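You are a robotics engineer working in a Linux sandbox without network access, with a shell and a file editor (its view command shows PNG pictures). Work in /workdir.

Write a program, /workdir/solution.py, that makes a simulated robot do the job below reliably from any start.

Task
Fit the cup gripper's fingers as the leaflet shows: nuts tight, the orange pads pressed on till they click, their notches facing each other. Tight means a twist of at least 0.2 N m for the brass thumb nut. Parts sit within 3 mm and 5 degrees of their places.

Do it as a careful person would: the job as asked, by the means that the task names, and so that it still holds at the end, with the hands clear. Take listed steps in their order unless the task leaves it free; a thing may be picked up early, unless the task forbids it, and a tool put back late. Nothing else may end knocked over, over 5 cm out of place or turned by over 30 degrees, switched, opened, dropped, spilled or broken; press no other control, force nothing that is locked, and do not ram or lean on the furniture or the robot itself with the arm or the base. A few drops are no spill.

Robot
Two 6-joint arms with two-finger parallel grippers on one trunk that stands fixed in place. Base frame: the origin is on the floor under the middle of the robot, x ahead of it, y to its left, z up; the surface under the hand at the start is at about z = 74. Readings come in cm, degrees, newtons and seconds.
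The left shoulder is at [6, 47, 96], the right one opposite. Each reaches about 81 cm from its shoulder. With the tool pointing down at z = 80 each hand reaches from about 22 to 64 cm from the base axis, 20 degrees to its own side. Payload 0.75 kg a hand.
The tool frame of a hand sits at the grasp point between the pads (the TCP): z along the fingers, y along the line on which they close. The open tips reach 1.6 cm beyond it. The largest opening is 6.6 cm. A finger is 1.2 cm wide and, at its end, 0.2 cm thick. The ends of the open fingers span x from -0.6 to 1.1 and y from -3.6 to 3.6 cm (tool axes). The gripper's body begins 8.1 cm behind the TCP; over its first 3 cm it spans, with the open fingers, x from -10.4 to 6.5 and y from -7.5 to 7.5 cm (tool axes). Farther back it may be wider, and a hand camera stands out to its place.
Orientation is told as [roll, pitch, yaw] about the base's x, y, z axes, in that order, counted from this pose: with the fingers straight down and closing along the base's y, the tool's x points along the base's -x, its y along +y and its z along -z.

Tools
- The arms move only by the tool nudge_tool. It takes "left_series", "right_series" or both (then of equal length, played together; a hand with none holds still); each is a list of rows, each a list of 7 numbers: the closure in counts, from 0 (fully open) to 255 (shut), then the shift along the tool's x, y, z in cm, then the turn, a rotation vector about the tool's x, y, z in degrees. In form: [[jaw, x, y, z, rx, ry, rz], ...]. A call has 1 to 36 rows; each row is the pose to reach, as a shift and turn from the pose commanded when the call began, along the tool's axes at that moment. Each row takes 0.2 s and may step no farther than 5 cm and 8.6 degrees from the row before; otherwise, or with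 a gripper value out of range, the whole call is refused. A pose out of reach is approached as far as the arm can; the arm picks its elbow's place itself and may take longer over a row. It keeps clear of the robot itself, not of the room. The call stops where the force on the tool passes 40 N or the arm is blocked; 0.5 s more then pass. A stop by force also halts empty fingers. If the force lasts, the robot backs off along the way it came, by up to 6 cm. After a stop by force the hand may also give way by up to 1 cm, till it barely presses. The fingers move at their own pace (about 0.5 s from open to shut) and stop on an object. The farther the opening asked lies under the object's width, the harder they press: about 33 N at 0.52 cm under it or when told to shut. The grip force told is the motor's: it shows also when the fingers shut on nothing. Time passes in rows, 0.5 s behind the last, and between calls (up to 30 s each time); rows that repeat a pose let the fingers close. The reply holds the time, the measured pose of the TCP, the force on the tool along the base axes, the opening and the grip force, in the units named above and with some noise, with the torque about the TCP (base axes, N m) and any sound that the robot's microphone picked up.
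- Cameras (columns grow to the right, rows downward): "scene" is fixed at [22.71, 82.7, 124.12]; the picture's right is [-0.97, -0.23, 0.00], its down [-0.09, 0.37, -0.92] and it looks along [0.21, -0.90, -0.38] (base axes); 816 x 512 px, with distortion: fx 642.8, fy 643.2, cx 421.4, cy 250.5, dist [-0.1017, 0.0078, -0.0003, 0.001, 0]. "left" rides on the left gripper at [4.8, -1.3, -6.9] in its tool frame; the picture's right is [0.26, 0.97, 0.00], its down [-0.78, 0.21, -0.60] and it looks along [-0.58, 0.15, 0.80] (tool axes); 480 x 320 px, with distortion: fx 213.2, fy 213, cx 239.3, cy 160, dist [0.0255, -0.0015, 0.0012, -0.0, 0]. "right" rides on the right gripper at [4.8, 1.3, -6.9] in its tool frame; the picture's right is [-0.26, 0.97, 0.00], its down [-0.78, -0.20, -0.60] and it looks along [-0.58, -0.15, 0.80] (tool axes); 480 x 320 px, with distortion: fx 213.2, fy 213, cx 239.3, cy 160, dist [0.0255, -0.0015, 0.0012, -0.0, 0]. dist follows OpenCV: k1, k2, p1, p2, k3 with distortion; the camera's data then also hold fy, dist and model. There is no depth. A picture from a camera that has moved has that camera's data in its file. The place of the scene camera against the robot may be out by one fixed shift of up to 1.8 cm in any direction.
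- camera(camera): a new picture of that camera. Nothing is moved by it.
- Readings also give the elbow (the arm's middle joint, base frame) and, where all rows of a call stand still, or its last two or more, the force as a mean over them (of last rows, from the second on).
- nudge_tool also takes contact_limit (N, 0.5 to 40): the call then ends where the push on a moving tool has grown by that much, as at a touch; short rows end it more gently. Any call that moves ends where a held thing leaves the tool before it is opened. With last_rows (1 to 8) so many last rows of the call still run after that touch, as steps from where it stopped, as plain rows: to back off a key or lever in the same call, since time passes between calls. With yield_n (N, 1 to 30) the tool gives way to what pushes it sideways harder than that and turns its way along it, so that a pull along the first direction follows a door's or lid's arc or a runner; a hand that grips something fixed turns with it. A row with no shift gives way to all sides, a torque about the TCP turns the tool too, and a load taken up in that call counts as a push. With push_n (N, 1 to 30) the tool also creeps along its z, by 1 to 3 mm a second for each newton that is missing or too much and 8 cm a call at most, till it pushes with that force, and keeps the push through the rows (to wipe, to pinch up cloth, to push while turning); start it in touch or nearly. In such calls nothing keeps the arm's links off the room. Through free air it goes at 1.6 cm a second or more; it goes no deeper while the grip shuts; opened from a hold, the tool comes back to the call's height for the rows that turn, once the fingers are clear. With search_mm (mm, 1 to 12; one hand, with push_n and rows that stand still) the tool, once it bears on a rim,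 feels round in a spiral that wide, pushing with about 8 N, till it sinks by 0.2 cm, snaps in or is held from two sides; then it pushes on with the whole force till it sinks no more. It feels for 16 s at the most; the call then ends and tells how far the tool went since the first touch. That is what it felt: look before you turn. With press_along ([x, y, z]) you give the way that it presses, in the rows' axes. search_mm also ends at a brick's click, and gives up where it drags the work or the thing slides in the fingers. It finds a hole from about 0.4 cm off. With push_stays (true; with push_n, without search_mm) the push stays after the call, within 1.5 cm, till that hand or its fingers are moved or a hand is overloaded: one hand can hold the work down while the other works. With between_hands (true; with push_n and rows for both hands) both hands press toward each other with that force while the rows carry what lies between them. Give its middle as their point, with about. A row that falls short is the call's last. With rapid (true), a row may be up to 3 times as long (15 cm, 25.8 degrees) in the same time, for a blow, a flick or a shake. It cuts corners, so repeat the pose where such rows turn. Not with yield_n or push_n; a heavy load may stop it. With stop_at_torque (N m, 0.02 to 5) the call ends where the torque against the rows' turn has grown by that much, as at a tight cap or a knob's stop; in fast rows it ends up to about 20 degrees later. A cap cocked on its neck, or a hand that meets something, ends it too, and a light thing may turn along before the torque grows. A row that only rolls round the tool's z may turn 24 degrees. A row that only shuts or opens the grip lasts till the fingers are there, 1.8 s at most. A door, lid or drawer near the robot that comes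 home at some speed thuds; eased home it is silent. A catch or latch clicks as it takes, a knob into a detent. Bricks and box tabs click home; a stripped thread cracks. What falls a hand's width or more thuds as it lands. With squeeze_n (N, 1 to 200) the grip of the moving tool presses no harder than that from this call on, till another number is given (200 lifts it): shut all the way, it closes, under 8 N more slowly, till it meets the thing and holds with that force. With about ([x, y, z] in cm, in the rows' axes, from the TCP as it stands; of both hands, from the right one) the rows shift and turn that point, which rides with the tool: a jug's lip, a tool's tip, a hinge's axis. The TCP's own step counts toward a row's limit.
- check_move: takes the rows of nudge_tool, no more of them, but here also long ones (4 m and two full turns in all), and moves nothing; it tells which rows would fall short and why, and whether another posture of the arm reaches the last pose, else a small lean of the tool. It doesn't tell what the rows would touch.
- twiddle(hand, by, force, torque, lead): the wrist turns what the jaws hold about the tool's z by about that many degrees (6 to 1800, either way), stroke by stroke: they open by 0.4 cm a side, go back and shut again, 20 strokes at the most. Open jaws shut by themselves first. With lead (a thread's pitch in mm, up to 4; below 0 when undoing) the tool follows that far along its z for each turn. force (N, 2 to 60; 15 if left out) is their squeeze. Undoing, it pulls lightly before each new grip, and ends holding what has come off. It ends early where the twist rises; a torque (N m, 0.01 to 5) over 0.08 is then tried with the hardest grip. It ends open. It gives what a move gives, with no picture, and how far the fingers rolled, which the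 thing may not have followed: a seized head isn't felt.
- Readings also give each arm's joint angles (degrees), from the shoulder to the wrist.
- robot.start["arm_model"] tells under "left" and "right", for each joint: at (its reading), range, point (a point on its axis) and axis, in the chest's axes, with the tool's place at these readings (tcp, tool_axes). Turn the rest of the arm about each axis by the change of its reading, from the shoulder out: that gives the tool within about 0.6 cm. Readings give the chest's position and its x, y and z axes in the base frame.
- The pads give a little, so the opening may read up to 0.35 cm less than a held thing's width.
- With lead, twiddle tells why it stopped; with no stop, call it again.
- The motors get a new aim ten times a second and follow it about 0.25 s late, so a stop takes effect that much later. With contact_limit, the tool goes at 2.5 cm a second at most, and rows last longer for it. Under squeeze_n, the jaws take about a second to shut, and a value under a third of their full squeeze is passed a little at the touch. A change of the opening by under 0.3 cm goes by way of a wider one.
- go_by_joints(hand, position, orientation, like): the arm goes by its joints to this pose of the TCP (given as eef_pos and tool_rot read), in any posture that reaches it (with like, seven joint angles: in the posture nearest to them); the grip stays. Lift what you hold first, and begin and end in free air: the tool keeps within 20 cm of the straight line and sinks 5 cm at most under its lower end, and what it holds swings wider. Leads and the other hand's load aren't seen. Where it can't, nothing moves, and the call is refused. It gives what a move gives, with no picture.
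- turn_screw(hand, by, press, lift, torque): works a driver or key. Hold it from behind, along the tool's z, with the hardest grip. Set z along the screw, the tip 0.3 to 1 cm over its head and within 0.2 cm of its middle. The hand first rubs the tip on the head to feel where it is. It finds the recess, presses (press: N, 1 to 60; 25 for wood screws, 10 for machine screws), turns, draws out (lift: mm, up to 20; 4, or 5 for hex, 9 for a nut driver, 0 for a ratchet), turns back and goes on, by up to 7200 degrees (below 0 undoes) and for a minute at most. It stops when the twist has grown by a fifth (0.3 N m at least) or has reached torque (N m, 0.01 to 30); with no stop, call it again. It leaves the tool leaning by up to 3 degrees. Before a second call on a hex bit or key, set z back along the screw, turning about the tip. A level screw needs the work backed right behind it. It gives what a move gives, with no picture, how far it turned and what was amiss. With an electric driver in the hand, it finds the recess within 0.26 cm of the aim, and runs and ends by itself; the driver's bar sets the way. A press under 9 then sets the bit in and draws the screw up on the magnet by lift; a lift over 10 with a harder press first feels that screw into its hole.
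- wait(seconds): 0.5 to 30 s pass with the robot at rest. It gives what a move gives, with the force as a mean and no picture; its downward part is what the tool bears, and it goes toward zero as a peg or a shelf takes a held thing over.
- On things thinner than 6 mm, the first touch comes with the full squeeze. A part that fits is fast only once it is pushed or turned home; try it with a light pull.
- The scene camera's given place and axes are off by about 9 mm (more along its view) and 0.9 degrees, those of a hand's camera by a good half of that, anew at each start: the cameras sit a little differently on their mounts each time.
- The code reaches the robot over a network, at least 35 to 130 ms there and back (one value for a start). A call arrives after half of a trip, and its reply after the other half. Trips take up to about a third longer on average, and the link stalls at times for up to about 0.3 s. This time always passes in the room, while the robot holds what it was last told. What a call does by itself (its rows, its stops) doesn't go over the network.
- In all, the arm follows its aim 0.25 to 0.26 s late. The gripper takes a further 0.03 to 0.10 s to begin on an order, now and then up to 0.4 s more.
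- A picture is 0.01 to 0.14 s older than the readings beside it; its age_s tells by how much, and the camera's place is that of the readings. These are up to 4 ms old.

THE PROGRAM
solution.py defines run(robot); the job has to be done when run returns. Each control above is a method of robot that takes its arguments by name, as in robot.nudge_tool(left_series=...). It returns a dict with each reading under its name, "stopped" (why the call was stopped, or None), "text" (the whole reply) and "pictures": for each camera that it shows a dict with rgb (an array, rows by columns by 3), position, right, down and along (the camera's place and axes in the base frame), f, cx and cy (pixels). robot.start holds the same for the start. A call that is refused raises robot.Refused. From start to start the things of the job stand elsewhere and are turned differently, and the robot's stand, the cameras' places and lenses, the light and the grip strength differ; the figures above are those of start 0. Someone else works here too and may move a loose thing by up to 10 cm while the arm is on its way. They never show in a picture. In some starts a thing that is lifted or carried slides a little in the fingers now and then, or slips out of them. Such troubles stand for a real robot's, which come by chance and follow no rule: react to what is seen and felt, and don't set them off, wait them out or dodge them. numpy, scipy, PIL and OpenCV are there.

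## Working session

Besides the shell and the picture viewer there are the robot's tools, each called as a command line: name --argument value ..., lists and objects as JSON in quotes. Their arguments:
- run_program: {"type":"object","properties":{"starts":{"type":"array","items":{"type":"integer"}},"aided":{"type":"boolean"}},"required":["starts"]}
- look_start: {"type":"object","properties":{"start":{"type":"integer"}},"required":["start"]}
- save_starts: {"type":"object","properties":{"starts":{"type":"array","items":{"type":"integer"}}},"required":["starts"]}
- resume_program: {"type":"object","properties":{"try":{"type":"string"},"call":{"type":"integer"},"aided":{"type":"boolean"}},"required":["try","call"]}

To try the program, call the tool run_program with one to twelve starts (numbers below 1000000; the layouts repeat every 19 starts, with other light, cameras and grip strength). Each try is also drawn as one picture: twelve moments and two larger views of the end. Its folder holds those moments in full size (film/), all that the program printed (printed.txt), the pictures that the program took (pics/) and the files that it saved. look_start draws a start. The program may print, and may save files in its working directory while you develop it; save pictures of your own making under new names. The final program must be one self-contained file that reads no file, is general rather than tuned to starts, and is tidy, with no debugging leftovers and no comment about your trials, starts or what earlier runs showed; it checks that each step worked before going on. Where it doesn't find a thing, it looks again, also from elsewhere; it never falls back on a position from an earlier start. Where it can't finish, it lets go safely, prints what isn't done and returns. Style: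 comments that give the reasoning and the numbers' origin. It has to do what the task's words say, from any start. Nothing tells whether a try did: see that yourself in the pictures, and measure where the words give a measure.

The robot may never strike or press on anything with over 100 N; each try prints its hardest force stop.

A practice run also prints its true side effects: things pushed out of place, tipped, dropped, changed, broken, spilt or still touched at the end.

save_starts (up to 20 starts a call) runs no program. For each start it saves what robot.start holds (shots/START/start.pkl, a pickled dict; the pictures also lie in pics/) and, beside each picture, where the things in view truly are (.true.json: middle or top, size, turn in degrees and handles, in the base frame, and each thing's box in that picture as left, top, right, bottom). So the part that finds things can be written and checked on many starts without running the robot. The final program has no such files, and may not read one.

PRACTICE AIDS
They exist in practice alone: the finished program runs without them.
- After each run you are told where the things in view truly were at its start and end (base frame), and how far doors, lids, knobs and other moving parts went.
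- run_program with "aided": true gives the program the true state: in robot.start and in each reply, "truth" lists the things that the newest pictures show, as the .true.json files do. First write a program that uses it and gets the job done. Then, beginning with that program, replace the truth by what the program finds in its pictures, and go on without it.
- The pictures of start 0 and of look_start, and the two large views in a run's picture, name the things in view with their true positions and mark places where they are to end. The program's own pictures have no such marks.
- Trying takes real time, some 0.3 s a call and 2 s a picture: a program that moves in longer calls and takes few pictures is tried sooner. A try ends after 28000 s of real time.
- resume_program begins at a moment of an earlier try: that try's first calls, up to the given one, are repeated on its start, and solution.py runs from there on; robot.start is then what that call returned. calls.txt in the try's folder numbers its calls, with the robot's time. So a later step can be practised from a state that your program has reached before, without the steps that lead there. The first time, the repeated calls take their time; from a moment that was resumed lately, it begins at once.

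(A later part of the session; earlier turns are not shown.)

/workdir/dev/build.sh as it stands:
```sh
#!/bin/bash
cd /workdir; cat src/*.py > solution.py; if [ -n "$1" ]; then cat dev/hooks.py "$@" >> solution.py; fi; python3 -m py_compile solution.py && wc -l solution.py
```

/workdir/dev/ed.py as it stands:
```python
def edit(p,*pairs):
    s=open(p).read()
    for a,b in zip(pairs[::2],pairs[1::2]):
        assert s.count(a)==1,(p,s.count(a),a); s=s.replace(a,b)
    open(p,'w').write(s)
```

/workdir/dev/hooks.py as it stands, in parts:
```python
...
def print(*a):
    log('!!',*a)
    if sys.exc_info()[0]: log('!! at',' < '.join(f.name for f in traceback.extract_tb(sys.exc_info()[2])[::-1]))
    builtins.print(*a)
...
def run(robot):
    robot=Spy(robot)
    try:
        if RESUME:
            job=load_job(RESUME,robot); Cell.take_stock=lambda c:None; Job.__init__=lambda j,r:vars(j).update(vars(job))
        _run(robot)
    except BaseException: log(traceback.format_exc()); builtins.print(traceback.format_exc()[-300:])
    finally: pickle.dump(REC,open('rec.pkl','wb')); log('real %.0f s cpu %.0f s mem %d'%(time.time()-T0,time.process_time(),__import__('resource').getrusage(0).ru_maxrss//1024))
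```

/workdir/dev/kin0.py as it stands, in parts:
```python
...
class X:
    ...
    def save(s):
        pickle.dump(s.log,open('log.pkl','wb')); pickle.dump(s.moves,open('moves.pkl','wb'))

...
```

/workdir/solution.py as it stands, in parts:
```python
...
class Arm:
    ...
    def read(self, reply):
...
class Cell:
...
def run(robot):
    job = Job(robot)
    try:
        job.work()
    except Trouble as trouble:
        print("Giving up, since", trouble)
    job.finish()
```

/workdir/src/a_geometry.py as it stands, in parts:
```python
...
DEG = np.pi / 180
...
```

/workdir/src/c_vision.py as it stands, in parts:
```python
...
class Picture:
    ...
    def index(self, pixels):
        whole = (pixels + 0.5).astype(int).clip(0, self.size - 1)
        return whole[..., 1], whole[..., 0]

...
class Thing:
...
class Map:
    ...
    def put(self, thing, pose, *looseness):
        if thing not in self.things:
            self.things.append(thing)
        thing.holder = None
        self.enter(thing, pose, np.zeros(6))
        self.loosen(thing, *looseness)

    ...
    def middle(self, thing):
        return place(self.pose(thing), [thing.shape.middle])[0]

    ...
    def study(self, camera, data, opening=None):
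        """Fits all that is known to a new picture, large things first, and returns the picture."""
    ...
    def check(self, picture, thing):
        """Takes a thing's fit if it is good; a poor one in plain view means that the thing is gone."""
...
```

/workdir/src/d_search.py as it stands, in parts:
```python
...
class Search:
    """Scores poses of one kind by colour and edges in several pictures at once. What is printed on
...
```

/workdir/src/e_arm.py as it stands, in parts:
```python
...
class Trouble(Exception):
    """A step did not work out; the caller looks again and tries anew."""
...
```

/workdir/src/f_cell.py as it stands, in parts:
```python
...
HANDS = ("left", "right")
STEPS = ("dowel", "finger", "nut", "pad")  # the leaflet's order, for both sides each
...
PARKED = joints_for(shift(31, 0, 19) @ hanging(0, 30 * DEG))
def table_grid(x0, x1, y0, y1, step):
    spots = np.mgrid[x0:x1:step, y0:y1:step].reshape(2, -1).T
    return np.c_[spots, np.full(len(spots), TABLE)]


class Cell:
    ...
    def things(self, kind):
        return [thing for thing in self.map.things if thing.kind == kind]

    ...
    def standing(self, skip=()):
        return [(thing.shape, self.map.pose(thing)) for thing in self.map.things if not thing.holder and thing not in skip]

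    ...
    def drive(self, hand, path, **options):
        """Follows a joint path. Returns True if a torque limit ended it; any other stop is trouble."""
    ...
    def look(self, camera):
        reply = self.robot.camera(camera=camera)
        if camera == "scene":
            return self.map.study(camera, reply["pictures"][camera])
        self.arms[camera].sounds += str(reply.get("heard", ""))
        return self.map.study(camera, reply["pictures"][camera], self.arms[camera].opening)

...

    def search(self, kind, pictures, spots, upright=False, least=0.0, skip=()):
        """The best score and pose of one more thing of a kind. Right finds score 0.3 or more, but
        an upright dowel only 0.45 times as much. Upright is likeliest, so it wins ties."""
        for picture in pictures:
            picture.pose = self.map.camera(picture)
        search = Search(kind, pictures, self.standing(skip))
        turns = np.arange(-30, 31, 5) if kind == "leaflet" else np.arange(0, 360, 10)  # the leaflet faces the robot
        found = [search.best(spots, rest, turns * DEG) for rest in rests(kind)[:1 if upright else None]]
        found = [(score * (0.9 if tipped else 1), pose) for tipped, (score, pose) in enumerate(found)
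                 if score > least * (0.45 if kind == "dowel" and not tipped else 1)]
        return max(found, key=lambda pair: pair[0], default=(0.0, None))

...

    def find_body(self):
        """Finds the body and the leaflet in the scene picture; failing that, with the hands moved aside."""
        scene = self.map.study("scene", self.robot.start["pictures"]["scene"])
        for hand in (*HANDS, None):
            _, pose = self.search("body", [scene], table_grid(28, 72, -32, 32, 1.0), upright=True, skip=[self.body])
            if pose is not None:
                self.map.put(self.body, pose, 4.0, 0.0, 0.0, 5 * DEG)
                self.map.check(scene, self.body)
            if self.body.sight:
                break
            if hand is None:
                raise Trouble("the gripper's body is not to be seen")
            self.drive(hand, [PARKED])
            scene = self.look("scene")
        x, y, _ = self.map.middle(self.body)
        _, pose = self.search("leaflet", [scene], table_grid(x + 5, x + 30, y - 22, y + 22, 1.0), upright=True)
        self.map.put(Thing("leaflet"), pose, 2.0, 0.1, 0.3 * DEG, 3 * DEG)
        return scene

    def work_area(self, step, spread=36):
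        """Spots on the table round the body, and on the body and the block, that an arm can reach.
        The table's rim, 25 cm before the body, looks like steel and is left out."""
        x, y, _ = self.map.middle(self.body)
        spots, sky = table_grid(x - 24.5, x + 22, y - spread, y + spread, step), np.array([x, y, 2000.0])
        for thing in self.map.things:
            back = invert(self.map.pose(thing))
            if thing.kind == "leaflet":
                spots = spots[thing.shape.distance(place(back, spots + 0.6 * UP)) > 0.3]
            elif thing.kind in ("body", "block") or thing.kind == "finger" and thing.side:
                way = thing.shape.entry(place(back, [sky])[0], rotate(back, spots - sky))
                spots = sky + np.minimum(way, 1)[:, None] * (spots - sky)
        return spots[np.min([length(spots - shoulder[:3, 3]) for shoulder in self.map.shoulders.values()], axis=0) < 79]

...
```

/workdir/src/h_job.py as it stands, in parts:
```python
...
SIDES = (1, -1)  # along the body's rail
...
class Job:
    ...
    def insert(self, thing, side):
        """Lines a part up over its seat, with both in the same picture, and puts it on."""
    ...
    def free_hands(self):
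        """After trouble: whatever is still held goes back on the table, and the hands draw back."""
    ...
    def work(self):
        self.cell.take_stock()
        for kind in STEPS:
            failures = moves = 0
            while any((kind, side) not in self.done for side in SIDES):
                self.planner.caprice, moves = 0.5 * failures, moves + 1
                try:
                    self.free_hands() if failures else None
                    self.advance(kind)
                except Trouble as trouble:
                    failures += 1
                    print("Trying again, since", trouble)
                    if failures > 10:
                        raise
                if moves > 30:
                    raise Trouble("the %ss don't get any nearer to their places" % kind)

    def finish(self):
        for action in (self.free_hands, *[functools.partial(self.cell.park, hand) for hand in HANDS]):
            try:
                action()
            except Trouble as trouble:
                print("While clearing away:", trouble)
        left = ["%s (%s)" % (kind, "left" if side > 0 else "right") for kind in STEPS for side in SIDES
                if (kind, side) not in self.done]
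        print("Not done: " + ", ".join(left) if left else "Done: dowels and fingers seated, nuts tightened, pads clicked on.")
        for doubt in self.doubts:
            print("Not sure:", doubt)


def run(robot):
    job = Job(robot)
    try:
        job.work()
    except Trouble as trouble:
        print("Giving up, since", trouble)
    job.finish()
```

```bash
cd /workdir && cat > dev/unused.py <<'E'
import ast,sys,collections
src=open('/workdir/solution.py').read(); t=ast.parse(src)
loads=collections.Counter(); attrs=collections.Counter(); defs=[]
for n in ast.walk(t):
    if isinstance(n,ast.Name) and isinstance(n.ctx,ast.Load): loads[n.id]+=1
    if isinstance(n,ast.Attribute) and isinstance(n.ctx,ast.Load): attrs[n.attr]+=1
for n in ast.walk(t):
    if isinstance(n,(ast.FunctionDef,ast.ClassDef)):
        if not loads[n.name] and not attrs[n.name] and not n.name.startswith('__'): print('unused def',n.name)
    if isinstance(n,(ast.Import,ast.ImportFrom)):
        for a in n.names:
            if not loads[a.asname or a.name]: print('unused import',a.name)
    if isinstance(n,ast.Attribute) and isinstance(n.ctx,ast.Store) and not attrs[n.attr]: print('unused attr',n.attr,n.lineno)
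    if isinstance(n,ast.Name) and isinstance(n.ctx,ast.Store) and not loads[n.id] and not attrs[n.id] and n.id!='_': print('unused name',n.id,n.lineno)
    if isinstance(n,ast.FunctionDef):
        L={m.id for m in ast.walk(n) if isinstance(m,ast.Name) and isinstance(m.ctx,ast.Load)}
        for m in ast.walk(n):
            if isinstance(m,ast.Name) and isinstance(m.ctx,ast.Store) and m.id not in L and m.id!='_': print('local',n.name,m.id,m.lineno)
        for a in n.args.args:
            if a.arg not in L and a.arg!='self': print('arg',n.name,a.arg)
print('longest',sorted(map(len,src.split('\n')))[-8:], sum(len(l)>130 for l in src.split('\n')))
E
dev/build.sh && python3 dev/unused.py
```

```text
1995 solution.py
unused def run
longest [127, 127, 128, 130, 130, 131, 131, 133] 3
```

```bash
cd /workdir && python3 - <<'E'
import sys; sys.path.insert(0,'dev')
from ed import edit
s=open('src/f_cell.py').read()
a=s.index('    def find_body(self):'); b=s.index('    def work_area(')
new='''    def first_views(self):
        """The scene, then what the hands see, and the scene again with each hand moved aside."""
        yield self.map.study("scene", self.robot.start["pictures"]["scene"])
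        yield from map(self.look, HANDS)
        for hand in HANDS:
            self.drive(hand, [PARKED])
            yield self.look("scene")

    def find_body(self):
        """Finds the body, anywhere in the arms' reach, and the leaflet behind it. Returns the picture."""
        for picture in self.first_views():
            _, pose = self.search("body", [picture], table_grid(28, 72, -32, 32, 1.0), upright=True)
            if pose is None:
                continue
            self.map.put(self.body, pose, 4.0, 0.0, 0.0, 5 * DEG)
            self.map.check(picture, self.body)
            x, y, _ = self.map.middle(self.body)
            _, pose = self.search("leaflet", [picture], table_grid(x + 5, x + 30, y - 22, y + 22, 1.0), upright=True)
            if self.body.sight and pose is not None:
                self.map.put(Thing("leaflet"), pose, 2.0, 0.1, 0.3 * DEG, 3 * DEG)
                return picture
            self.map.things.remove(self.body)
        raise Trouble("the gripper's body and its leaflet are not to be seen")

'''
open('src/f_cell.py','w').write(s[:a]+new+s[b:])
edit('src/f_cell.py','upright=False, least=0.0, skip=()):','upright=False, least=0.0):','Search(kind, pictures, self.standing(skip))','Search(kind, pictures, self.standing())')
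edit('src/h_job.py','''                    self.free_hands() if failures else None
''','''                    if failures:
                        self.free_hands()
''',
'''    def finish(self):
        for action in (self.free_hands, *[functools.partial(self.cell.park, hand) for hand in HANDS]):
            try:
                action()
            except Trouble as trouble:
                print("While clearing away:", trouble)
        left = ["%s (%s)" % (kind, "left" if side > 0 else "right") for kind in STEPS for side in SIDES
                if (kind, side) not in self.done]
        print("Not done: " + ", ".join(left) if left else "Done: dowels and fingers seated, nuts tightened, pads clicked on.")
''','''    def clear_away(self):
        """Empties and parks the hands. Without the body on the map they have touched nothing yet."""
        if self.cell.body not in self.map.things:
            return
        for action in (self.free_hands, *[functools.partial(self.cell.park, hand) for hand in HANDS]):
            try:
                action()
            except Trouble as trouble:
                print("While clearing away:", trouble)

    def report(self):
        left = collections.Counter(kind for kind in STEPS for side in SIDES if (kind, side) not in self.done)
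        if left:
            print("Not done:", ", ".join("%d of the %ss" % (count, kind) for kind, count in left.items()))
        else:
            print("Done: dowels and fingers seated, nuts tightened, pads clicked on.")
''','''    job.finish()''','''    finally:
        job.clear_away()
        job.report()''')
E
tail -c 200 src/h_job.py | cat -A | tail -3; grep -n "finish\b" dev/*.py | head; dev/build.sh; ls shots | wc -l; cat dev/t_body2.py; sed -n 1,60p dev/mock.py
```

```text
    finally:$
        job.clear_away()$
        job.report()$
dev/dry.py:42:    j.finish(); builtins.print(name,' | '.join(S['out'])[:900],'sim %.0f cpu %.0f'%(S['t'],time.time()-t0),flush=True)
dev/x9.py:32:    job.finish()
2010 solution.py
19
exec(open('/workdir/dev/lib.py').read()); import re
from scipy.optimize import least_squares
d=pickle.load(open('/workdir/runs/018_start13/probe.pkl','rb')); P=[];H=[]
for h,T,t in d:
    m=re.search(r"row (\d+): the arm would meet the robot's body; short by ([\d.]+)",t); sg=1 if h=='left' else -1
    if m and int(m[1])>6: Q=shift(float(m[2]))@T[int(m[1])-1]; hit=1
    elif 'every row' in t: Q=T[-1]; hit=0
    else: continue
    P.append(np.vstack([place(Q,PALM.wire),place(Q,jaws(6.6).wire)])*[1,sg,1]); H.append(hit)
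P=np.array(P);H=np.array(H)>0
def dist(p):
    a=np.maximum(P[...,0]-p[0],P[...,2]-p[1]).min(1); b=np.maximum(np.hypot(P[...,0]-p[2],P[...,1]-47)-p[3],P[...,2]-p[4]).min(1); return np.minimum(a,b),a,b
r=least_squares(lambda p:np.where(H,dist(p)[0],np.minimum(dist(p)[0],0)),[17.5,83,6,9,100],loss='cauchy',f_scale=.4); print(r.x)
g,a,b=dist(r.x); print(np.percentile(g[H&(a<b)],[0,5,25,50,75,90,95,100]),np.sort(g[H&(a>b)]),np.sort(g[~H])[:10])
for i in np.flatnonzero(H&(g>1)): print(g[i].round(1),a[i].round(1),b[i].round(1),P[i].min(0),P[i].max(0))
# kinematic stand-in with stale pictures: only catches crashes
import sys,pickle,os,numpy as np
s=sys.argv[1]; st=pickle.load(open(f'/workdir/shots/{s}/start.pkl','rb')); os.makedirs('/tmp/mock',exist_ok=True); os.chdir('/tmp/mock')
exec(compile(open('/workdir/solution.py').read(),'solution.py','exec'))
class R:
    start=st
    class Refused(Exception): pass
    def __init__(s):
        s.o={k:v for k,v in st.items() if k!='pictures'}; s.C={h:tool_reading(st,h) for h in HANDS}; s.m={h:invert(s.C[h])@Picture(h,st['pictures'][h]).read for h in HANDS}
    def nudge_tool(s,**kw):
        for h in HANDS:
            if h+'_series' in kw:
                r=np.array(kw[h+'_series']); assert len(r)<=36; d=np.diff(np.vstack([np.zeros(7),r]),axis=0); assert length(d[:,1:4]).max()<5
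                s.C[h]=s.C[h]@twist(r[-1,1:]*[1,1,1,DEG,DEG,DEG]); q=joints_for(invert(shift(6,47 if h=='left' else -47,96))@s.C[h])
                s.o[h+'_eef_pos']=s.C[h][:3,3].tolist(); s.o[h+'_joint angles']=np.insert(q/DEG*(1 if h=='right' else np.array([-1,1,1,-1,1,-1])),2,0).tolist(); s.o['time_s']+=.5+.2*len(r); s.o[h+'_grip_width']=6.6*(1-r[-1,0]/255)
        return dict(s.o)
    def camera(s,camera):
        p=dict(st['pictures'][camera])
        if camera!='scene': M=s.C[camera]@s.m[camera]; p.update(position=M[:3,3],right=M[:3,0],down=M[:3,1],along=M[:3,2],rgb=p['rgb']*0+100)
        return dict(pictures={camera:p})
run(R())
```

```bash
cd /workdir && cat > dev/t_first.py <<'E'
import sys,pickle,os,json,glob,copy,time,numpy as np
exec(compile(open('/workdir/solution.py').read(),'solution.py','exec'))
np.set_printoptions(precision=1,suppress=True)
class R:
    class Refused(Exception): pass
    def __init__(s,st,blank):
        s.start=copy.deepcopy(st); s.n=0
        for c in blank: s.start['pictures'][c]['rgb']=s.start['pictures'][c]['rgb']*0+np.uint8([60,80,70])
    def camera(s,camera): s.n+=1; return s.start
    def nudge_tool(s,**k): return s.start
for d in sorted(glob.glob('/workdir/shots/*'),key=lambda d:int(d.split('/')[-1])):
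    st=pickle.load(open(d+'/start.pkl','rb')); out=[]
    for blank in ([],['scene']):
        r=R(st,blank); c=Cell(r)
        try: p=c.find_body(); out.append('%s %s %s'%(p.camera,c.map.middle(c.body),c.map.middle(c.things('leaflet')[0])))
        except Trouble as t: out.append('NONE')
    print(d.split('/')[-1],*out,sep=' | ',flush=True)
run(R(st,['scene','left','right']))
E
time python3 dev/t_first.py
```

```text
0 | scene [50.2 -2.  80.7] [73.  -3.5 87.4] | left [52.9 -1.2 80.7] [77.5 -0.3 87.4]
1 | scene [46.8 14.5 80.7] [71.5 16.2 87.4] | left [46.1 13.8 80.7] [71.  32.2 87.4]
2 | scene [45.6 -2.8 80.7] [ 67.7 -10.   87.4] | NONE
3 | scene [48.7 -2.2 80.7] [ 72.2 -12.   87.4] | right [50.1 -2.4 80.7] [ 73.6 -12.5  87.4]
4 | scene [49.4  8.8 80.7] [72.4 -1.6 87.4] | left [51.9  9.9 80.7] [84.8 33.9 87.4]
5 | scene [ 56.7 -12.2  80.7] [ 80.8 -12.2  87.4] | NONE
6 | scene [55.4  4.1 80.7] [74.8 12.7 87.4] | NONE
7 | scene [54.1  3.  80.7] [77.1  5.  87.4] | NONE
8 | scene [52.9  4.  80.7] [74.1 -2.2 87.4] | left [56.2  1.6 80.7] [82.1 13.8 87.4]
9 | scene [51.1 -2.3 80.7] [65.9  9.8 87.4] | left [52.6 -0.2 80.7] [71.6 16.8 87.4]
10 | scene [52.7 -9.8 80.7] [ 69.8 -22.   87.4] | right [49.3 -6.8 80.7] [ 67.  -25.6  87.4]
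11 | scene [52.3 -9.  80.7] [ 73.1 -18.   87.4] | right [ 51.9 -13.7  80.7] [ 73.9 -24.2  87.4]
12 | scene [47.1  4.  80.7] [72.1  6.6 87.4] | NONE
13 | scene [45.4 -1.4 80.7] [ 66.1 -12.1  87.4] | NONE
14 | scene [57.6 -8.1 80.7] [77.   2.  87.4] | right [ 56.6 -10.8  80.7] [ 87.2 -22.1  87.4]
15 | scene [49.  -1.1 80.7] [70.4 11.2 87.4] | left [52.3 -1.5 80.7] [73.9 10.6 87.4]
16 | scene [54.7  2.7 80.7] [76.6  9.1 87.4] | right [57.9  0.7 80.7] [ 78.3 -19.9  87.4]
17 | scene [45.  -6.2 80.7] [ 68.  -11.6  87.4] | NONE
18 | scene [55.6  3.7 80.7] [78.8  0.2 87.4] | left [54.9  3.  80.7] [84.4 -0.6 87.4]
Giving up, since the gripper's body and its leaflet are not to be seen
Not done: 2 of the dowels, 2 of the fingers, 2 of the nuts, 2 of the pads
real	2m47.144s
user	2m36.535s
sys	0m1.627s
```

```bash
cd /workdir && python3 - <<'E'
import sys; sys.path.insert(0,'dev')
from ed import edit
edit('src/f_cell.py','''        """The scene, then what the hands see, and the scene again with each hand moved aside."""
        yield self.map.study("scene", self.robot.start["pictures"]["scene"])
        yield from map(self.look, HANDS)
        for hand in HANDS:
            self.drive(hand, [PARKED])
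            yield self.look("scene")
''','''        """The scene, the same with each hand moved aside, and last the narrower views from the hands."""
        first = self.robot.start["pictures"]
        yield self.map.study("scene", first["scene"])
        for hand in HANDS:
            self.drive(hand, [PARKED])
            yield self.look("scene")
        for hand in HANDS:
            yield self.map.study(hand, first[hand], self.arms[hand].opening)
''')
edit('dev/dry.py','j.finish()','j.clear_away(); j.report()')
edit('dev/x9.py','job.finish()','job.clear_away(); job.report()')
edit('dev/t_first.py',"int(d.split('/')[-1])):","int(d.split('/')[-1]))[:3]:")
E
dev/build.sh && python3 dev/t_first.py; awk 'length>125' solution.py | cut -c1-140; grep -nE "open\(|pickle|import os|trial|start [0-9]" solution.py
```

```text
2012 solution.py
0 | scene [50.2 -2.  80.7] [73.  -3.5 87.4] | left [52.9 -1.2 80.7] [77.5 -0.3 87.4]
1 | scene [46.8 14.5 80.7] [71.5 16.2 87.4] | left [46.1 13.8 80.7] [71.  32.2 87.4]
2 | scene [45.6 -2.8 80.7] [ 67.7 -10.   87.4] | NONE
Giving up, since the gripper's body and its leaflet are not to be seen
Not done: 2 of the dowels, 2 of the fingers, 2 of the nuts, 2 of the pads
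        return np.concatenate([self.distance(place(few, points)).min(1) for few in np.array_split(poses, len(poses) // 16 + 1)])
                (-10.4, -5.5, -2.3, 2.3, -14.2, -9.5), (-5.5, 2.4, -2.0, 2.0, -14.5, -10.5), (-3.0, 3.0, -3.0, 3.0, -23.0, -14.5)):
        return np.array([np.min(gaps, axis=0), np.min([shape.lowest(tools @ pose) for shape, pose in shapes], axis=0) - floor])
            opens = np.min([gaps[:, [end]] - 0.3 + 0.12 * length(tools[:, :3, 3] - tools[end, :3, 3]) for end in (0, -1)], axis=0)
            area, spots = (grid[length((grid - near)[:, :2]) < reach] for grid in (self.work_area(2, 44), self.work_area(0.5, 44)))
        room = np.min([shape.distance(place(invert(pose), spots + UP)) for shape, pose in self.cell.standing([thing])], axis=0)
        return finger @ {"dowel": shift(DOWEL_HOLE_X, 0, -HOLE_DEPTH), "finger": np.eye(4), "nut": shift(STUD_HOLE_X, 0, FOOT)}[kind]
        return beside < 0.3 and -0.4 < above < (WAYS[thing.kind].end if height is None else height) + 0.3 and turned < 5 * DEG
        stopped = cell.trace(hand, down[step::step], turn=(step + 0.1) * NOTCH, free=False, rapid=step > 1, stop_at_torque=torque)
```

run_program --starts '[1000,1001,1002,1003,1004,1005,1006,1007,1008,1009]'

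```text
start 1000: the program ran to its end; ended at 773 s after 505 calls; force stops 0; side effects: none; picture: runs/031_start1000/film.png
truly, at the start (base frame, cm): steel dowel middle [37.6, 4.0, 74.6], turned 91.0 degrees; gripper finger middle [36.8, -21.1, 78.0], turned 101.0 degrees; steel dowel middle [35.5, 9.1, 76.2], turned 2.0 degrees; gripper finger middle [30.4, 17.5, 78.0], turned -98.0 degrees; brass thumb nut middle [25.6, 8.5, 74.8], turned -4.0 degrees; finger pad middle [29.8, -14.6, 75.5], turned -88.0 degrees; brass thumb nut middle [44.5, -26.0, 74.8], turned 174.0 degrees; finger pad middle [46.3, -12.1, 75.5], turned 29.0 degrees; dowel block middle [41.8, 24.5, 75.1], turned -90.0 degrees
truly, at the end (base frame, cm): steel dowel middle [45.3, -3.2, 84.6], turned -115.0 degrees; gripper finger middle [45.4, -4.7, 88.0], turned -90.0 degrees; steel dowel middle [45.3, 9.2, 84.6], turned 9.0 degrees; gripper finger middle [45.3, 10.8, 88.0], turned 90.0 degrees; brass thumb nut middle [45.3, 14.0, 86.0], turned -94.0 degrees; finger pad middle [45.4, -0.2, 92.1], turned -90.0 degrees; brass thumb nut middle [45.3, -8.0, 86.0], turned -3.0 degrees; finger pad middle [45.3, 6.3, 92.1], turned 90.0 degrees; scrap tray middle [41.3, -53.0, 75.6], turned -90.0 degrees; red coupler middle [44.4, 56.5, 74.9], turned 0.0 degrees
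Done: dowels and fingers seated, nuts tightened, pads clicked on.

start 1001: the program ran to its end; ended at 788 s after 489 calls; force stops 0; side effects: none; picture: runs/031_start1001/film.png
truly, at the start (base frame, cm): steel dowel middle [54.0, 15.4, 76.2], turned 136.0 degrees; gripper finger middle [40.6, -32.9, 78.0], turned 147.0 degrees; steel dowel middle [26.0, 7.0, 76.2], turned -50.0 degrees; gripper finger middle [34.8, 9.3, 78.0], turned -156.0 degrees; brass thumb nut middle [34.5, -20.9, 74.8], turned -19.0 degrees; finger pad middle [35.6, -13.0, 75.5], turned -124.0 degrees; brass thumb nut middle [24.4, 11.8, 74.8], turned 88.0 degrees; finger pad middle [30.6, 25.3, 75.5], turned 7.0 degrees; dowel block middle [41.8, 19.5, 75.1], turned -90.0 degrees; red coupler middle [44.4, 51.5, 74.9], turned 0.0 degrees
truly, at the end (base frame, cm): steel dowel middle [45.3, 4.2, 84.6], turned 135.0 degrees; gripper finger middle [45.4, -9.7, 88.0], turned -90.0 degrees; gripper finger middle [45.3, 5.8, 88.0], turned 89.0 degrees; brass thumb nut middle [45.3, -13.0, 86.0], turned -97.0 degrees; finger pad middle [45.4, -5.2, 92.1], turned -90.0 degrees; brass thumb nut middle [45.3, 9.0, 86.0], turned -168.0 degrees; finger pad middle [45.2, 1.3, 92.1], turned 89.0 degrees; scrap tray middle [41.3, -58.0, 75.6], turned -90.0 degrees
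Trying again, since something may have been moved
Done: dowels and fingers seated, nuts tightened, pads clicked on.

start 1002: the program ran to its end; ended at 971 s after 571 calls; force stops 0; side effects: none; picture: runs/031_start1002/film.png
truly, at the start (base frame, cm): steel dowel middle [51.5, 19.9, 76.2], turned -21.0 degrees; gripper finger middle [44.6, -1.0, 78.0], turned 94.0 degrees; steel dowel middle [34.2, -3.9, 76.2], turned 18.0 degrees; gripper finger middle [33.9, -21.6, 78.0], turned -95.0 degrees; brass thumb nut middle [47.7, 7.7, 74.8], turned 135.0 degrees; finger pad middle [50.8, -35.4, 75.5], turned 102.0 degrees; brass thumb nut middle [43.0, -12.1, 74.8], turned 13.0 degrees; finger pad middle [40.2, 8.8, 75.5], turned -95.0 degrees; dowel block middle [51.8, 14.5, 75.1], turned -90.0 degrees
truly, at the end (base frame, cm): steel dowel middle [55.3, -0.8, 84.6], turned 36.0 degrees; gripper finger middle [55.3, 0.7, 88.0], turned 92.0 degrees; steel dowel middle [55.3, -13.2, 84.6], turned -15.0 degrees; gripper finger middle [55.3, -14.7, 88.0], turned -90.0 degrees; brass thumb nut middle [55.3, 4.0, 86.0], turned 158.0 degrees; finger pad middle [55.5, -3.8, 92.1], turned 90.0 degrees; brass thumb nut middle [55.3, -18.0, 86.0], turned -39.0 degrees; finger pad middle [55.2, -10.1, 92.1], turned -90.0 degrees
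Done: dowels and fingers seated, nuts tightened, pads clicked on.

start 1003: the program ran to its end; ended at 852 s after 549 calls; force stops 0; side effects: none; picture: runs/031_start1003/film.png
truly, at the start (base frame, cm): steel dowel middle [30.8, 23.6, 76.2], turned -49.0 degrees; gripper finger middle [35.5, -6.7, 78.0], turned 59.0 degrees; steel dowel middle [45.4, -5.1, 77.0], turned -5.0 degrees; gripper finger middle [38.6, 7.9, 78.0], turned -69.0 degrees; brass thumb nut middle [44.9, -21.4, 74.8], turned -149.0 degrees; finger pad middle [28.4, -26.2, 75.5], turned -133.0 degrees; brass thumb nut middle [46.5, -15.1, 74.8], turned 98.0 degrees; finger pad middle [52.2, 27.4, 75.5], turned -134.0 degrees; dowel block middle [46.8, 19.5, 75.1], turned -90.0 degrees; leaflet middle [73.6, 10.2, 87.3], turned -81.0 degrees
truly, at the end (base frame, cm): steel dowel middle [50.3, 4.2, 84.6], turned 143.0 degrees; gripper finger middle [50.3, -9.7, 88.0], turned -90.0 degrees; steel dowel middle [50.3, -8.2, 84.6], turned 38.0 degrees; gripper finger middle [50.3, 5.8, 88.0], turned 90.0 degrees; brass thumb nut middle [50.3, -13.0, 86.0], turned -138.0 degrees; finger pad middle [50.3, -5.1, 92.1], turned -90.0 degrees; brass thumb nut middle [50.3, 9.0, 86.0], turned 12.0 degrees; finger pad middle [50.3, 1.2, 92.1], turned 90.0 degrees; red coupler middle [49.4, 51.5, 74.9], turned 0.0 degrees; scrap tray middle [46.3, -58.0, 75.6], turned -90.0 degrees
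Done: dowels and fingers seated, nuts tightened, pads clicked on.

start 1004: the program ran to its end; ended at 1136 s after 657 calls; force stops 0; side effects: none; picture: runs/031_start1004/film.png
truly, at the start (base frame, cm): steel dowel middle [40.4, 24.4, 76.2], turned 134.0 degrees; gripper finger middle [41.4, -9.3, 78.0], turned 13.0 degrees; steel dowel middle [41.1, 30.8, 76.2], turned 83.0 degrees; gripper finger middle [40.6, 14.7, 78.0], turned -124.0 degrees; brass thumb nut middle [56.4, -17.8, 74.8], turned -169.0 degrees; finger pad middle [40.6, -2.1, 75.5], turned 23.0 degrees; brass thumb nut middle [44.7, -19.9, 74.8], turned 23.0 degrees; finger pad middle [32.0, 1.1, 75.5], turned 48.0 degrees; dowel block middle [51.8, 24.5, 75.1], turned -90.0 degrees; leaflet middle [76.0, 8.1, 87.3], turned -83.0 degrees
truly, at the end (base frame, cm): steel dowel middle [55.3, -3.2, 84.6], turned -139.0 degrees; gripper finger middle [55.2, -4.8, 88.0], turned -90.0 degrees; steel dowel middle [55.3, 9.2, 84.6], turned -155.0 degrees; gripper finger middle [55.3, 10.7, 88.0], turned 89.0 degrees; brass thumb nut middle [55.3, 14.0, 86.0], turned -168.0 degrees; finger pad middle [55.2, -0.2, 92.1], turned -89.0 degrees; brass thumb nut middle [55.3, -8.0, 86.0], turned 103.0 degrees; finger pad middle [55.3, 6.1, 92.1], turned 89.0 degrees; scrap tray middle [51.3, -53.0, 75.6], turned -90.0 degrees; red coupler middle [54.4, 56.5, 74.9], turned 0.0 degrees
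Trying again, since something may have been moved
Done: dowels and fingers seated, nuts tightened, pads clicked on.

start 1005: the program ran to its end; ended at 846 s after 561 calls; force stops 0; side effects: none; picture: runs/031_start1005/film.png
truly, at the start (base frame, cm): steel dowel middle [38.7, 6.1, 76.2], turned 154.0 degrees; gripper finger middle [28.5, -11.7, 78.0], turned 114.0 degrees; steel dowel middle [44.4, 28.2, 76.2], turned 72.0 degrees; gripper finger middle [26.9, 15.1, 78.0], turned -169.0 degrees; brass thumb nut middle [33.1, -1.3, 74.8], turned 179.0 degrees; finger pad middle [45.4, -26.3, 75.5], turned -66.0 degrees; brass thumb nut middle [25.8, -24.1, 74.8], turned -124.0 degrees; finger pad middle [58.7, 21.6, 75.5], turned -173.0 degrees; dowel block middle [41.8, 14.5, 75.1], turned -90.0 degrees; red coupler middle [44.4, 46.5, 74.9], turned 0.0 degrees; leaflet middle [70.1, -12.1, 87.3], turned -85.0 degrees
truly, at the end (base frame, cm): steel dowel middle [45.3, -13.2, 84.6], turned 169.0 degrees; gripper finger middle [45.4, -14.8, 88.0], turned -90.0 degrees; steel dowel middle [45.3, -0.8, 84.6], turned 6.0 degrees; gripper finger middle [45.3, 0.8, 88.0], turned 90.0 degrees; brass thumb nut middle [45.3, 4.0, 86.0], turned 164.0 degrees; finger pad middle [45.4, -10.2, 92.1], turned -90.0 degrees; brass thumb nut middle [45.3, -18.0, 86.0], turned -126.0 degrees; finger pad middle [45.2, -3.7, 92.1], turned 90.0 degrees; red coupler middle [44.4, 46.5, 74.9], turned 0.0 degrees; scrap tray middle [41.3, -63.0, 75.6], turned -90.0 degrees
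Trying again, since the pad is not where it was
Done: dowels and fingers seated, nuts tightened, pads clicked on.

start 1006: the program ran to its end; ended at 969 s after 614 calls; force stops 0; side effects: none; picture: runs/031_start1006/film.png
truly, at the start (base frame, cm): steel dowel middle [36.1, 12.3, 76.2], turned -112.0 degrees; gripper finger middle [44.0, 7.1, 78.0], turned -47.0 degrees; steel dowel middle [46.5, -4.2, 76.2], turned 125.0 degrees; gripper finger middle [63.7, 30.3, 78.0], turned 154.0 degrees; brass thumb nut middle [49.5, -20.1, 74.8], turned 10.0 degrees; finger pad middle [42.6, -9.1, 75.5], turned 130.0 degrees; brass thumb nut middle [38.2, -17.8, 74.8], turned -133.0 degrees; finger pad middle [32.4, -2.1, 75.5], turned -141.0 degrees; dowel block middle [51.8, 24.5, 75.1], turned -90.0 degrees
truly, at the end (base frame, cm): steel dowel middle [55.3, 9.2, 84.6], turned -77.0 degrees; gripper finger middle [55.3, -4.7, 88.0], turned -90.0 degrees; steel dowel middle [55.3, -3.2, 84.6], turned 122.0 degrees; gripper finger middle [55.4, 10.7, 88.0], turned 90.0 degrees; brass thumb nut middle [55.3, 14.0, 86.0], turned 50.0 degrees; finger pad middle [55.4, 6.2, 92.1], turned 90.0 degrees; brass thumb nut middle [55.3, -8.0, 86.0], turned -47.0 degrees; finger pad middle [55.3, -0.2, 92.1], turned -89.0 degrees; scrap tray middle [51.3, -53.0, 75.6], turned -90.0 degrees; red coupler middle [54.4, 56.5, 74.9], turned 0.0 degrees
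Done: dowels and fingers seated, nuts tightened, pads clicked on.

start 1007: the program ran to its end; ended at 893 s after 582 calls; force stops 0; side effects: none; picture: runs/031_start1007/film.png
truly, at the start (base frame, cm): steel dowel middle [56.5, 24.5, 76.2], turned 107.0 degrees; gripper finger middle [35.0, 27.6, 78.0], turned 105.0 degrees; steel dowel middle [28.2, 16.4, 76.2], turned -146.0 degrees; gripper finger middle [31.1, -4.3, 78.0], turned 0.0 degrees; brass thumb nut middle [41.1, -18.3, 74.8], turned 63.0 degrees; finger pad middle [41.5, 11.0, 75.5], turned -42.0 degrees; brass thumb nut middle [49.0, -19.9, 74.8], turned 39.0 degrees; finger pad middle [60.4, 6.0, 75.5], turned 147.0 degrees; dowel block middle [46.8, 19.5, 75.1], turned -90.0 degrees
truly, at the end (base frame, cm): steel dowel middle [50.3, 4.2, 84.6], turned 82.0 degrees; gripper finger middle [50.3, 5.7, 88.0], turned 90.0 degrees; steel dowel middle [50.3, -8.2, 84.6], turned 96.0 degrees; gripper finger middle [50.3, -9.7, 88.0], turned -91.0 degrees; brass thumb nut middle [50.3, -13.0, 86.0], turned 9.0 degrees; finger pad middle [50.4, -5.1, 92.1], turned -91.0 degrees; brass thumb nut middle [50.3, 9.0, 86.0], turned -36.0 degrees; finger pad middle [50.3, 1.1, 92.1], turned 90.0 degrees; scrap tray middle [46.3, -58.0, 75.6], turned -90.0 degrees
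Done: dowels and fingers seated, nuts tightened, pads clicked on.

start 1008: the program ran to its end; ended at 1049 s after 648 calls; force stops 0; side effects: none; picture: runs/031_start1008/film.png
truly, at the start (base frame, cm): steel dowel middle [42.4, -2.5, 76.2], turned -83.0 degrees; gripper finger middle [34.4, -1.5, 78.0], turned -86.0 degrees; steel dowel middle [32.6, 32.9, 76.2], turned 15.0 degrees; gripper finger middle [54.6, -3.7, 78.0], turned 2.0 degrees; brass thumb nut middle [54.9, 21.1, 74.8], turned -117.0 degrees; finger pad middle [43.3, -19.6, 75.5], turned -100.0 degrees; brass thumb nut middle [36.9, 28.3, 74.8], turned 177.0 degrees; finger pad middle [27.6, 3.0, 75.5], turned 29.0 degrees; dowel block middle [41.8, 34.5, 75.1], turned -90.0 degrees; leaflet middle [71.7, 14.6, 87.3], turned -89.0 degrees
truly, at the end (base frame, cm): gripper finger middle [45.3, 5.2, 88.0], turned -90.0 degrees; steel dowel middle [45.3, 19.2, 84.6], turned 11.0 degrees; gripper finger middle [45.3, 20.7, 88.0], turned 91.0 degrees; brass thumb nut middle [45.3, 24.0, 86.0], turned 159.0 degrees; finger pad middle [45.4, 16.1, 92.1], turned 91.0 degrees; brass thumb nut middle [45.3, 2.0, 86.0], turned 157.0 degrees; finger pad middle [45.4, 9.8, 92.1], turned -90.0 degrees; scrap tray middle [41.3, -43.0, 75.6], turned -90.0 degrees; dowel block middle [41.8, 34.5, 75.1], turned -90.0 degrees
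Trying again, since the finger doesn't go on
Done: dowels and fingers seated, nuts tightened, pads clicked on.

start 1009: the program ran to its end; ended at 722 s after 465 calls; force stops 0; side effects: none; picture: runs/031_start1009/film.png
truly, at the start (base frame, cm): steel dowel middle [36.4, -5.5, 76.2], turned 74.0 degrees; gripper finger middle [31.0, -27.3, 78.0], turned -179.0 degrees; steel dowel middle [37.6, 6.4, 74.6], turned -96.0 degrees; gripper finger middle [50.2, -20.3, 78.0], turned -49.0 degrees; brass thumb nut middle [30.7, -4.7, 74.8], turned 110.0 degrees; finger pad middle [38.2, -15.9, 75.5], turned -131.0 degrees; brass thumb nut middle [23.7, -6.7, 74.8], turned 66.0 degrees; finger pad middle [32.2, 15.2, 75.5], turned 101.0 degrees; dowel block middle [41.8, 19.5, 75.1], turned -90.0 degrees; leaflet middle [69.0, -9.2, 87.3], turned -89.0 degrees
truly, at the end (base frame, cm): steel dowel middle [45.3, -8.2, 84.6], turned 69.0 degrees; gripper finger middle [45.2, 5.8, 88.0], turned 90.0 degrees; steel dowel middle [45.3, 4.2, 84.6], turned 57.0 degrees; gripper finger middle [45.3, -9.7, 88.0], turned -90.0 degrees; brass thumb nut middle [45.3, 9.0, 86.0], turned 103.0 degrees; finger pad middle [45.3, -5.2, 92.1], turned -90.0 degrees; brass thumb nut middle [45.3, -13.0, 86.0], turned -99.0 degrees; finger pad middle [45.3, 1.3, 92.1], turned 90.0 degrees; red coupler middle [44.4, 51.5, 74.9], turned 0.0 degrees; scrap tray middle [41.3, -58.0, 75.6], turned -90.0 degrees
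Done: dowels and fingers seated, nuts tightened, pads clicked on.
```

```bash
cd /workdir && cp -r src dev/old/src_031 && cp solution.py dev/old/solution_031.py && ls runs/031_start1008 runs/031_start1008/film && ls runs/031_start1008/pics | tail -8 && head -5 runs/031_start1008/calls.txt | cut -c1-200
```

```text
runs/031_start1008:
calls.txt
film
film.png
pics
printed.txt
solution.py

runs/031_start1008/film:
00_0s.png
01_28s.png
02_117s.png
03_148s.png
04_193s.png
05_275s.png
06_344s.png
07_472s.png
08_590s.png
09_729s.png
10_996s.png
11_1049s.png
684_left.json
684_left.png
686_left.json
686_left.png
691_left.json
691_left.png
695_left.json
695_left.png
1 7.3 s nudge_tool
2 9.3 s nudge_tool
3 9.3 s camera
4 14.5 s nudge_tool
5 14.5 s camera
```

View /workdir/runs/031_start1008/film.png

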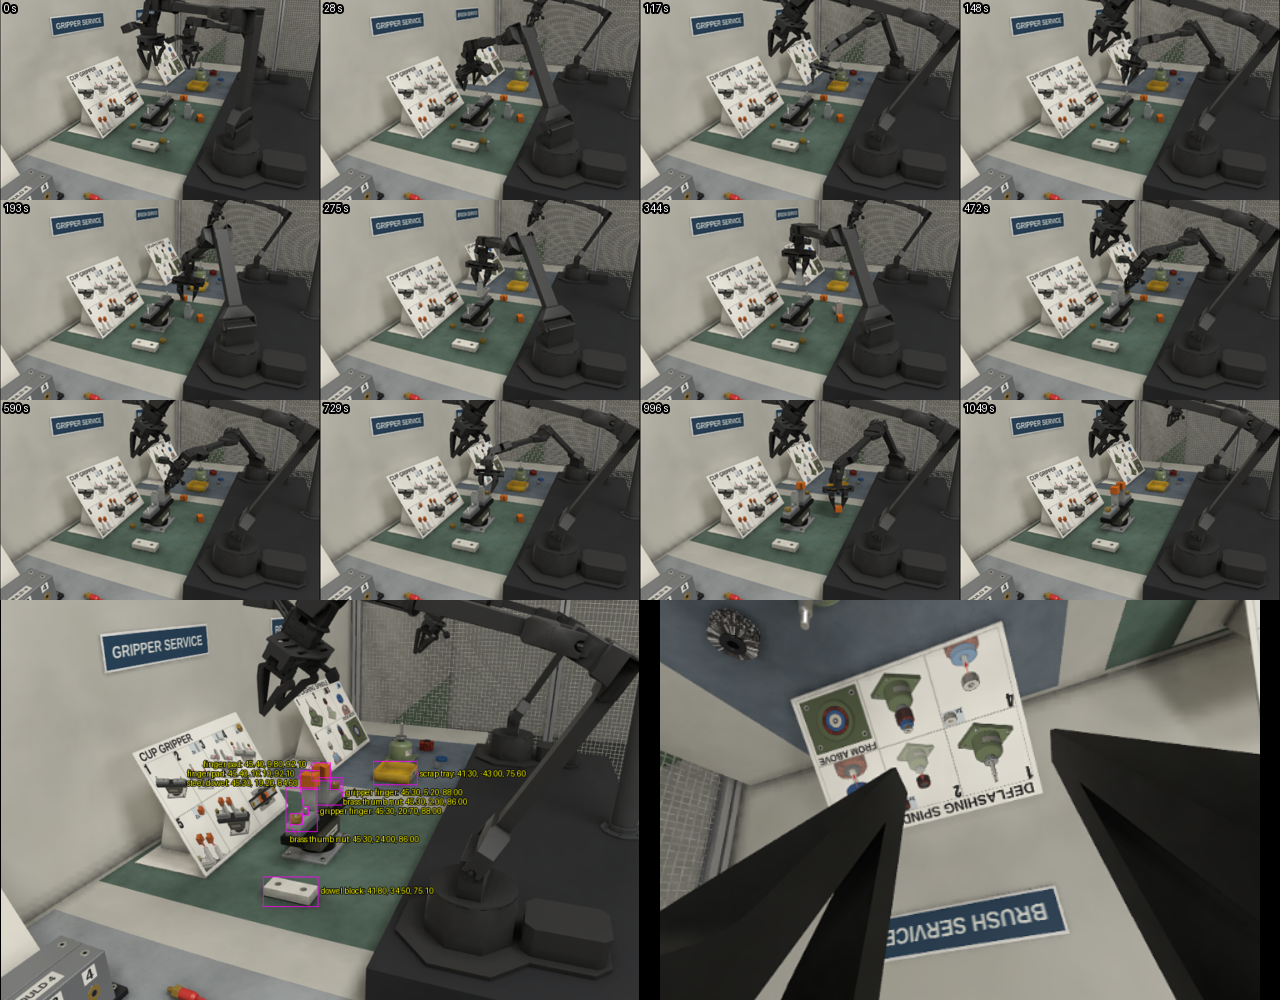

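View /workdir/runs/031_start1001/film.png

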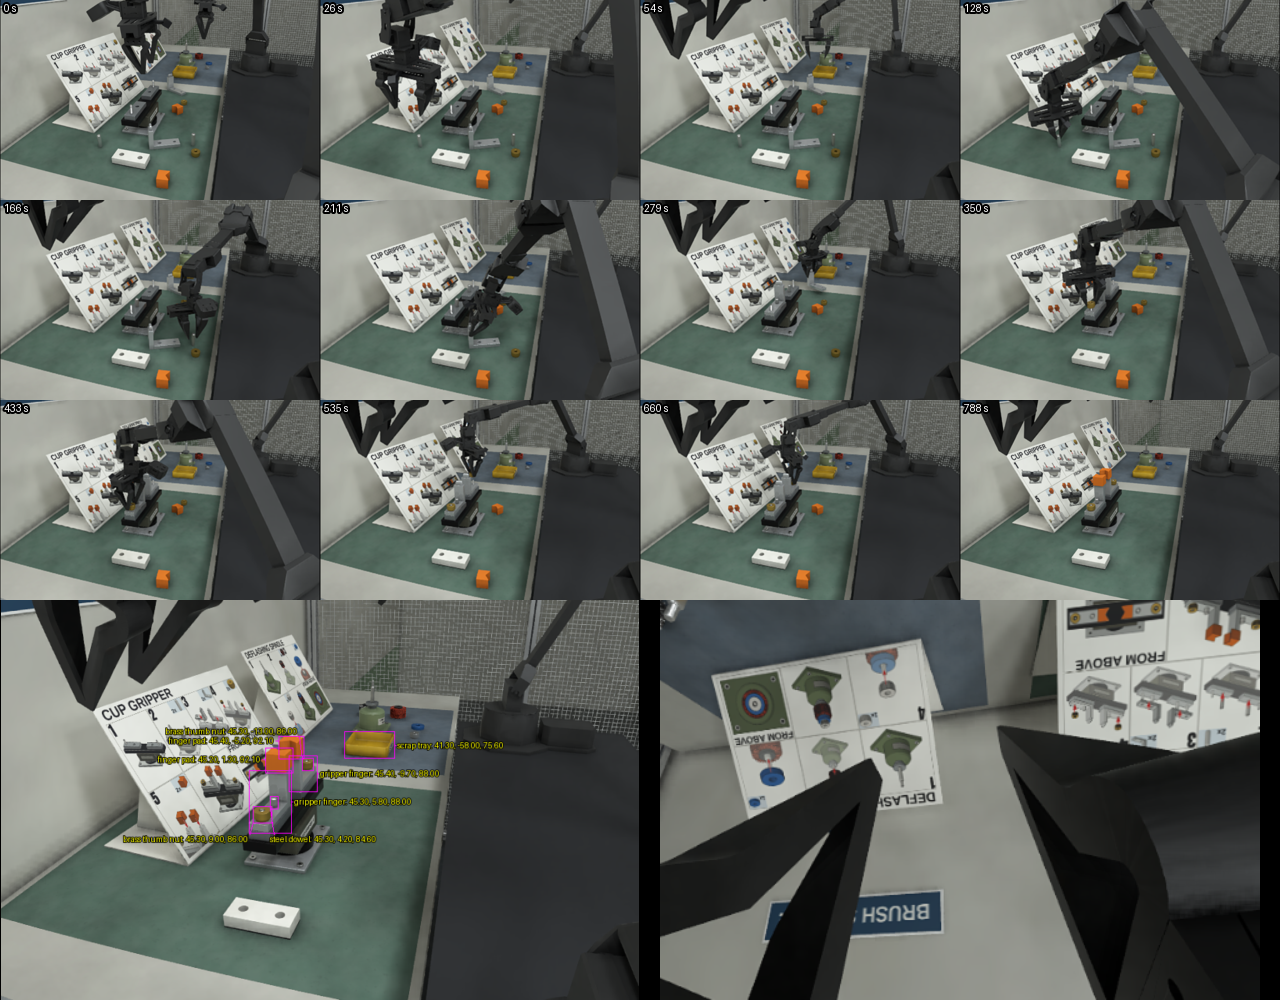

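```bash
cd /workdir && cat dev/mont.py; python3 - <<'E'
import json,glob,numpy as np
for r in ('1001','1008'):
    L=sorted(glob.glob('/workdir/runs/031_start%s/pics/*.json'%r))
    print(r,len(L)); 
    print(' '.join('%s:%s'%(f.split('/')[-1][:5],','.join('%.0f'%v for v in json.load(open(f))['position'])) for f in L if r=='1008' and 95<int(f.split('/')[-1][:3])<290))
print(open(L[5]).read()[:600])
E
awk '$2>225 && $2<400' runs/031_start1008/calls.txt | awk '{printf "%s:%d%s ",$1,$2,substr($4,1,1)}'
```

```text
import sys
from PIL import Image, ImageDraw
def mont(files,out,cols=4,scale=1.0,crop=None):
    ims=[Image.open(f).convert('RGB') for f in files]
    if crop: ims=[i.crop(crop) for i in ims]
    w=int(max(i.width for i in ims)*scale); h=int(max(i.height for i in ims)*scale)
    W=Image.new('RGB',(w*cols,h*((len(ims)+cols-1)//cols)))
    for k,(i,f) in enumerate(zip(ims,files)):
        i=i.resize((int(i.width*scale),int(i.height*scale)),Image.BICUBIC)
        ImageDraw.Draw(i).text((3,3),f.split('/')[-1],fill=(255,255,0))
        W.paste(i,((k%cols)*w,(k//cols)*h))
    W.save(out)
if __name__=='__main__':
    out,cols,scale=sys.argv[1],int(sys.argv[2]),float(sys.argv[3])
    a=sys.argv[4:]; crop=None
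    if ',' in a[0]: crop=tuple(map(int,a[0].split(','))); a=a[1:]
    mont(a,out,cols,scale,crop)
1001 131

1008 177
096_l:42,21,97 098_l:42,21,96 100_l:42,21,96 102_l:41,21,96 108_l:42,21,94 112_l:41,21,100 116_l:33,9,92 118_l:33,9,90 120_l:34,9,87 124_l:33,9,92 127_l:45,16,105 129_l:45,15,101 131_l:45,15,100 133_l:45,15,100 141_l:45,16,98 144_l:45,16,100 146_l:44,14,102 148_l:45,14,101 150_l:45,14,101 152_l:45,14,101 159_l:45,14,100 161_l:45,14,101 163_l:44,14,102 165_l:45,14,101 168_l:45,14,101 174_l:45,14,100 179_l:27,23,90 186_l:27,23,93 190_r:50,-12,91 192_r:50,-11,89 195_r:50,-10,86 199_r:50,-11,91 201_r:24,-5,89 207_r:23,-6,92 212_l:29,25,92 214_l:29,24,90 216_l:28,24,87 220_l:28,25,91 223_l:45,17,105 225_l:45,16,101 227_l:45,16,100 234_l:45,16,97 238_l:45,16,103 241_l:33,0,93 244_l:33,1,91 246_l:33,1,88 250_l:33,1,92 252_l:43,16,107 254_l:42,16,102 256_l:42,16,102 259_l:42,16,102 265_l:42,16,98 269_l:43,16,104 273_l:35,36,87 275_l:35,35,84 277_l:36,35,81 281_l:36,35,87 283_l:40,7,100 285_l:41,6,96 287_l:41,6,96 289_l:41,6,95
{"position": [25.78, 39.83, 99.72], "right": [0.9164, 0.4003, -0.009], "down": [0.3305, -0.7438, 0.5809], "along": [0.2258, -0.5353, -0.8139], "f": 213.2, "cx": 239.3, "cy": 160.0, "fy": 213.0, "dist": [0.0255, -0.0015, 0.0012, -0.0, 0], "model": "radial", "age_s": 0.127}
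120:227n 121:227c 122:231n 123:231c 124:234n 125:234c 126:235n 127:235c 128:236n 129:236c 130:237n 131:237c 132:238n 133:240n 134:241n 135:246n 136:252n 137:252c 138:255n 139:255c 140:257n 141:257c 142:259n 143:259c 144:260n 145:260c 146:262n 147:263n 148:269n 149:274n 150:274c 151:277n 152:278n 153:279n 154:282n 155:282c 156:285n 157:286n 158:287n 159:288n 160:290n 161:290c 162:294n 163:298n 164:303n 165:303c 166:305n 167:305c 168:307n 169:307c 170:308n 171:309n 172:311n 173:311c 174:316n 175:316c 176:317n 177:319n 178:319n 179:320n 180:322n 181:322c 182:324n 183:328n 184:332n 185:332c 186:334n 187:334c 188:335n 189:335c 190:337n 191:338n 192:339n 193:339c 194:343n 195:344c 196:346n 197:346c 198:347n 199:347c 200:349n 201:350n 202:351n 203:352n 204:354n 205:355n 206:355c 207:356n 208:357n 209:359n 210:359c 211:362n 212:362c 213:363n 214:364n 215:364c 216:366n 217:366c 218:367n 219:369n 220:370n 221:370c 222:377n 223:377c 224:379n 225:379c 226:380n 227:380c 228:381n 229:381c 230:382n 231:384n 232:385n 233:386n 234:387n 235:387c 236:388n 237:389n 238:391n 239:391c 240:398n 
```

```bash
cd /workdir && P=runs/031_start1008/pics; python3 dev/mont.py /tmp/a.png 3 1 $P/{124,133,141,152,159,174,227,234,238}_left.png; python3 - <<'E'
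# crops round the far dowel's seat from the last hand pictures that look at it
import json,glob,numpy as np
from PIL import Image,ImageDraw
ims=[]
for r,p in (('1001',(45.3,-8.2,86.5)),('1008',(45.3,6.8,86.5))):
    got=[]
    for f in sorted(glob.glob('/workdir/runs/031_start%s/pics/*t.json'%r))[::-1]:
        j=json.load(open(f)); d=np.array(p)-j['position']; c=np.array([j['right'],j['down'],j['along']])@d
        u,v=c[:2]/c[2]*j['f']+(j['cx'],j['cy'])
        if c[2]>0 and c[2]<24 and 60<u<420 and 50<v<230 and d[1]>0.5: got.append(f)
    for f in got[:12:4]:
        im=Image.open(f[:-4]+'png').convert('RGB'); ImageDraw.Draw(im).text((3,3),r+' '+f.split('/')[-1],fill=(255,255,0)); ims.append(im)
W=Image.new('RGB',(1440,640))
for k,im in enumerate(ims): W.paste(im,(k%3*480,k//3*320))
W.save('/tmp/b.png')
E
```

```text
(no output)
```

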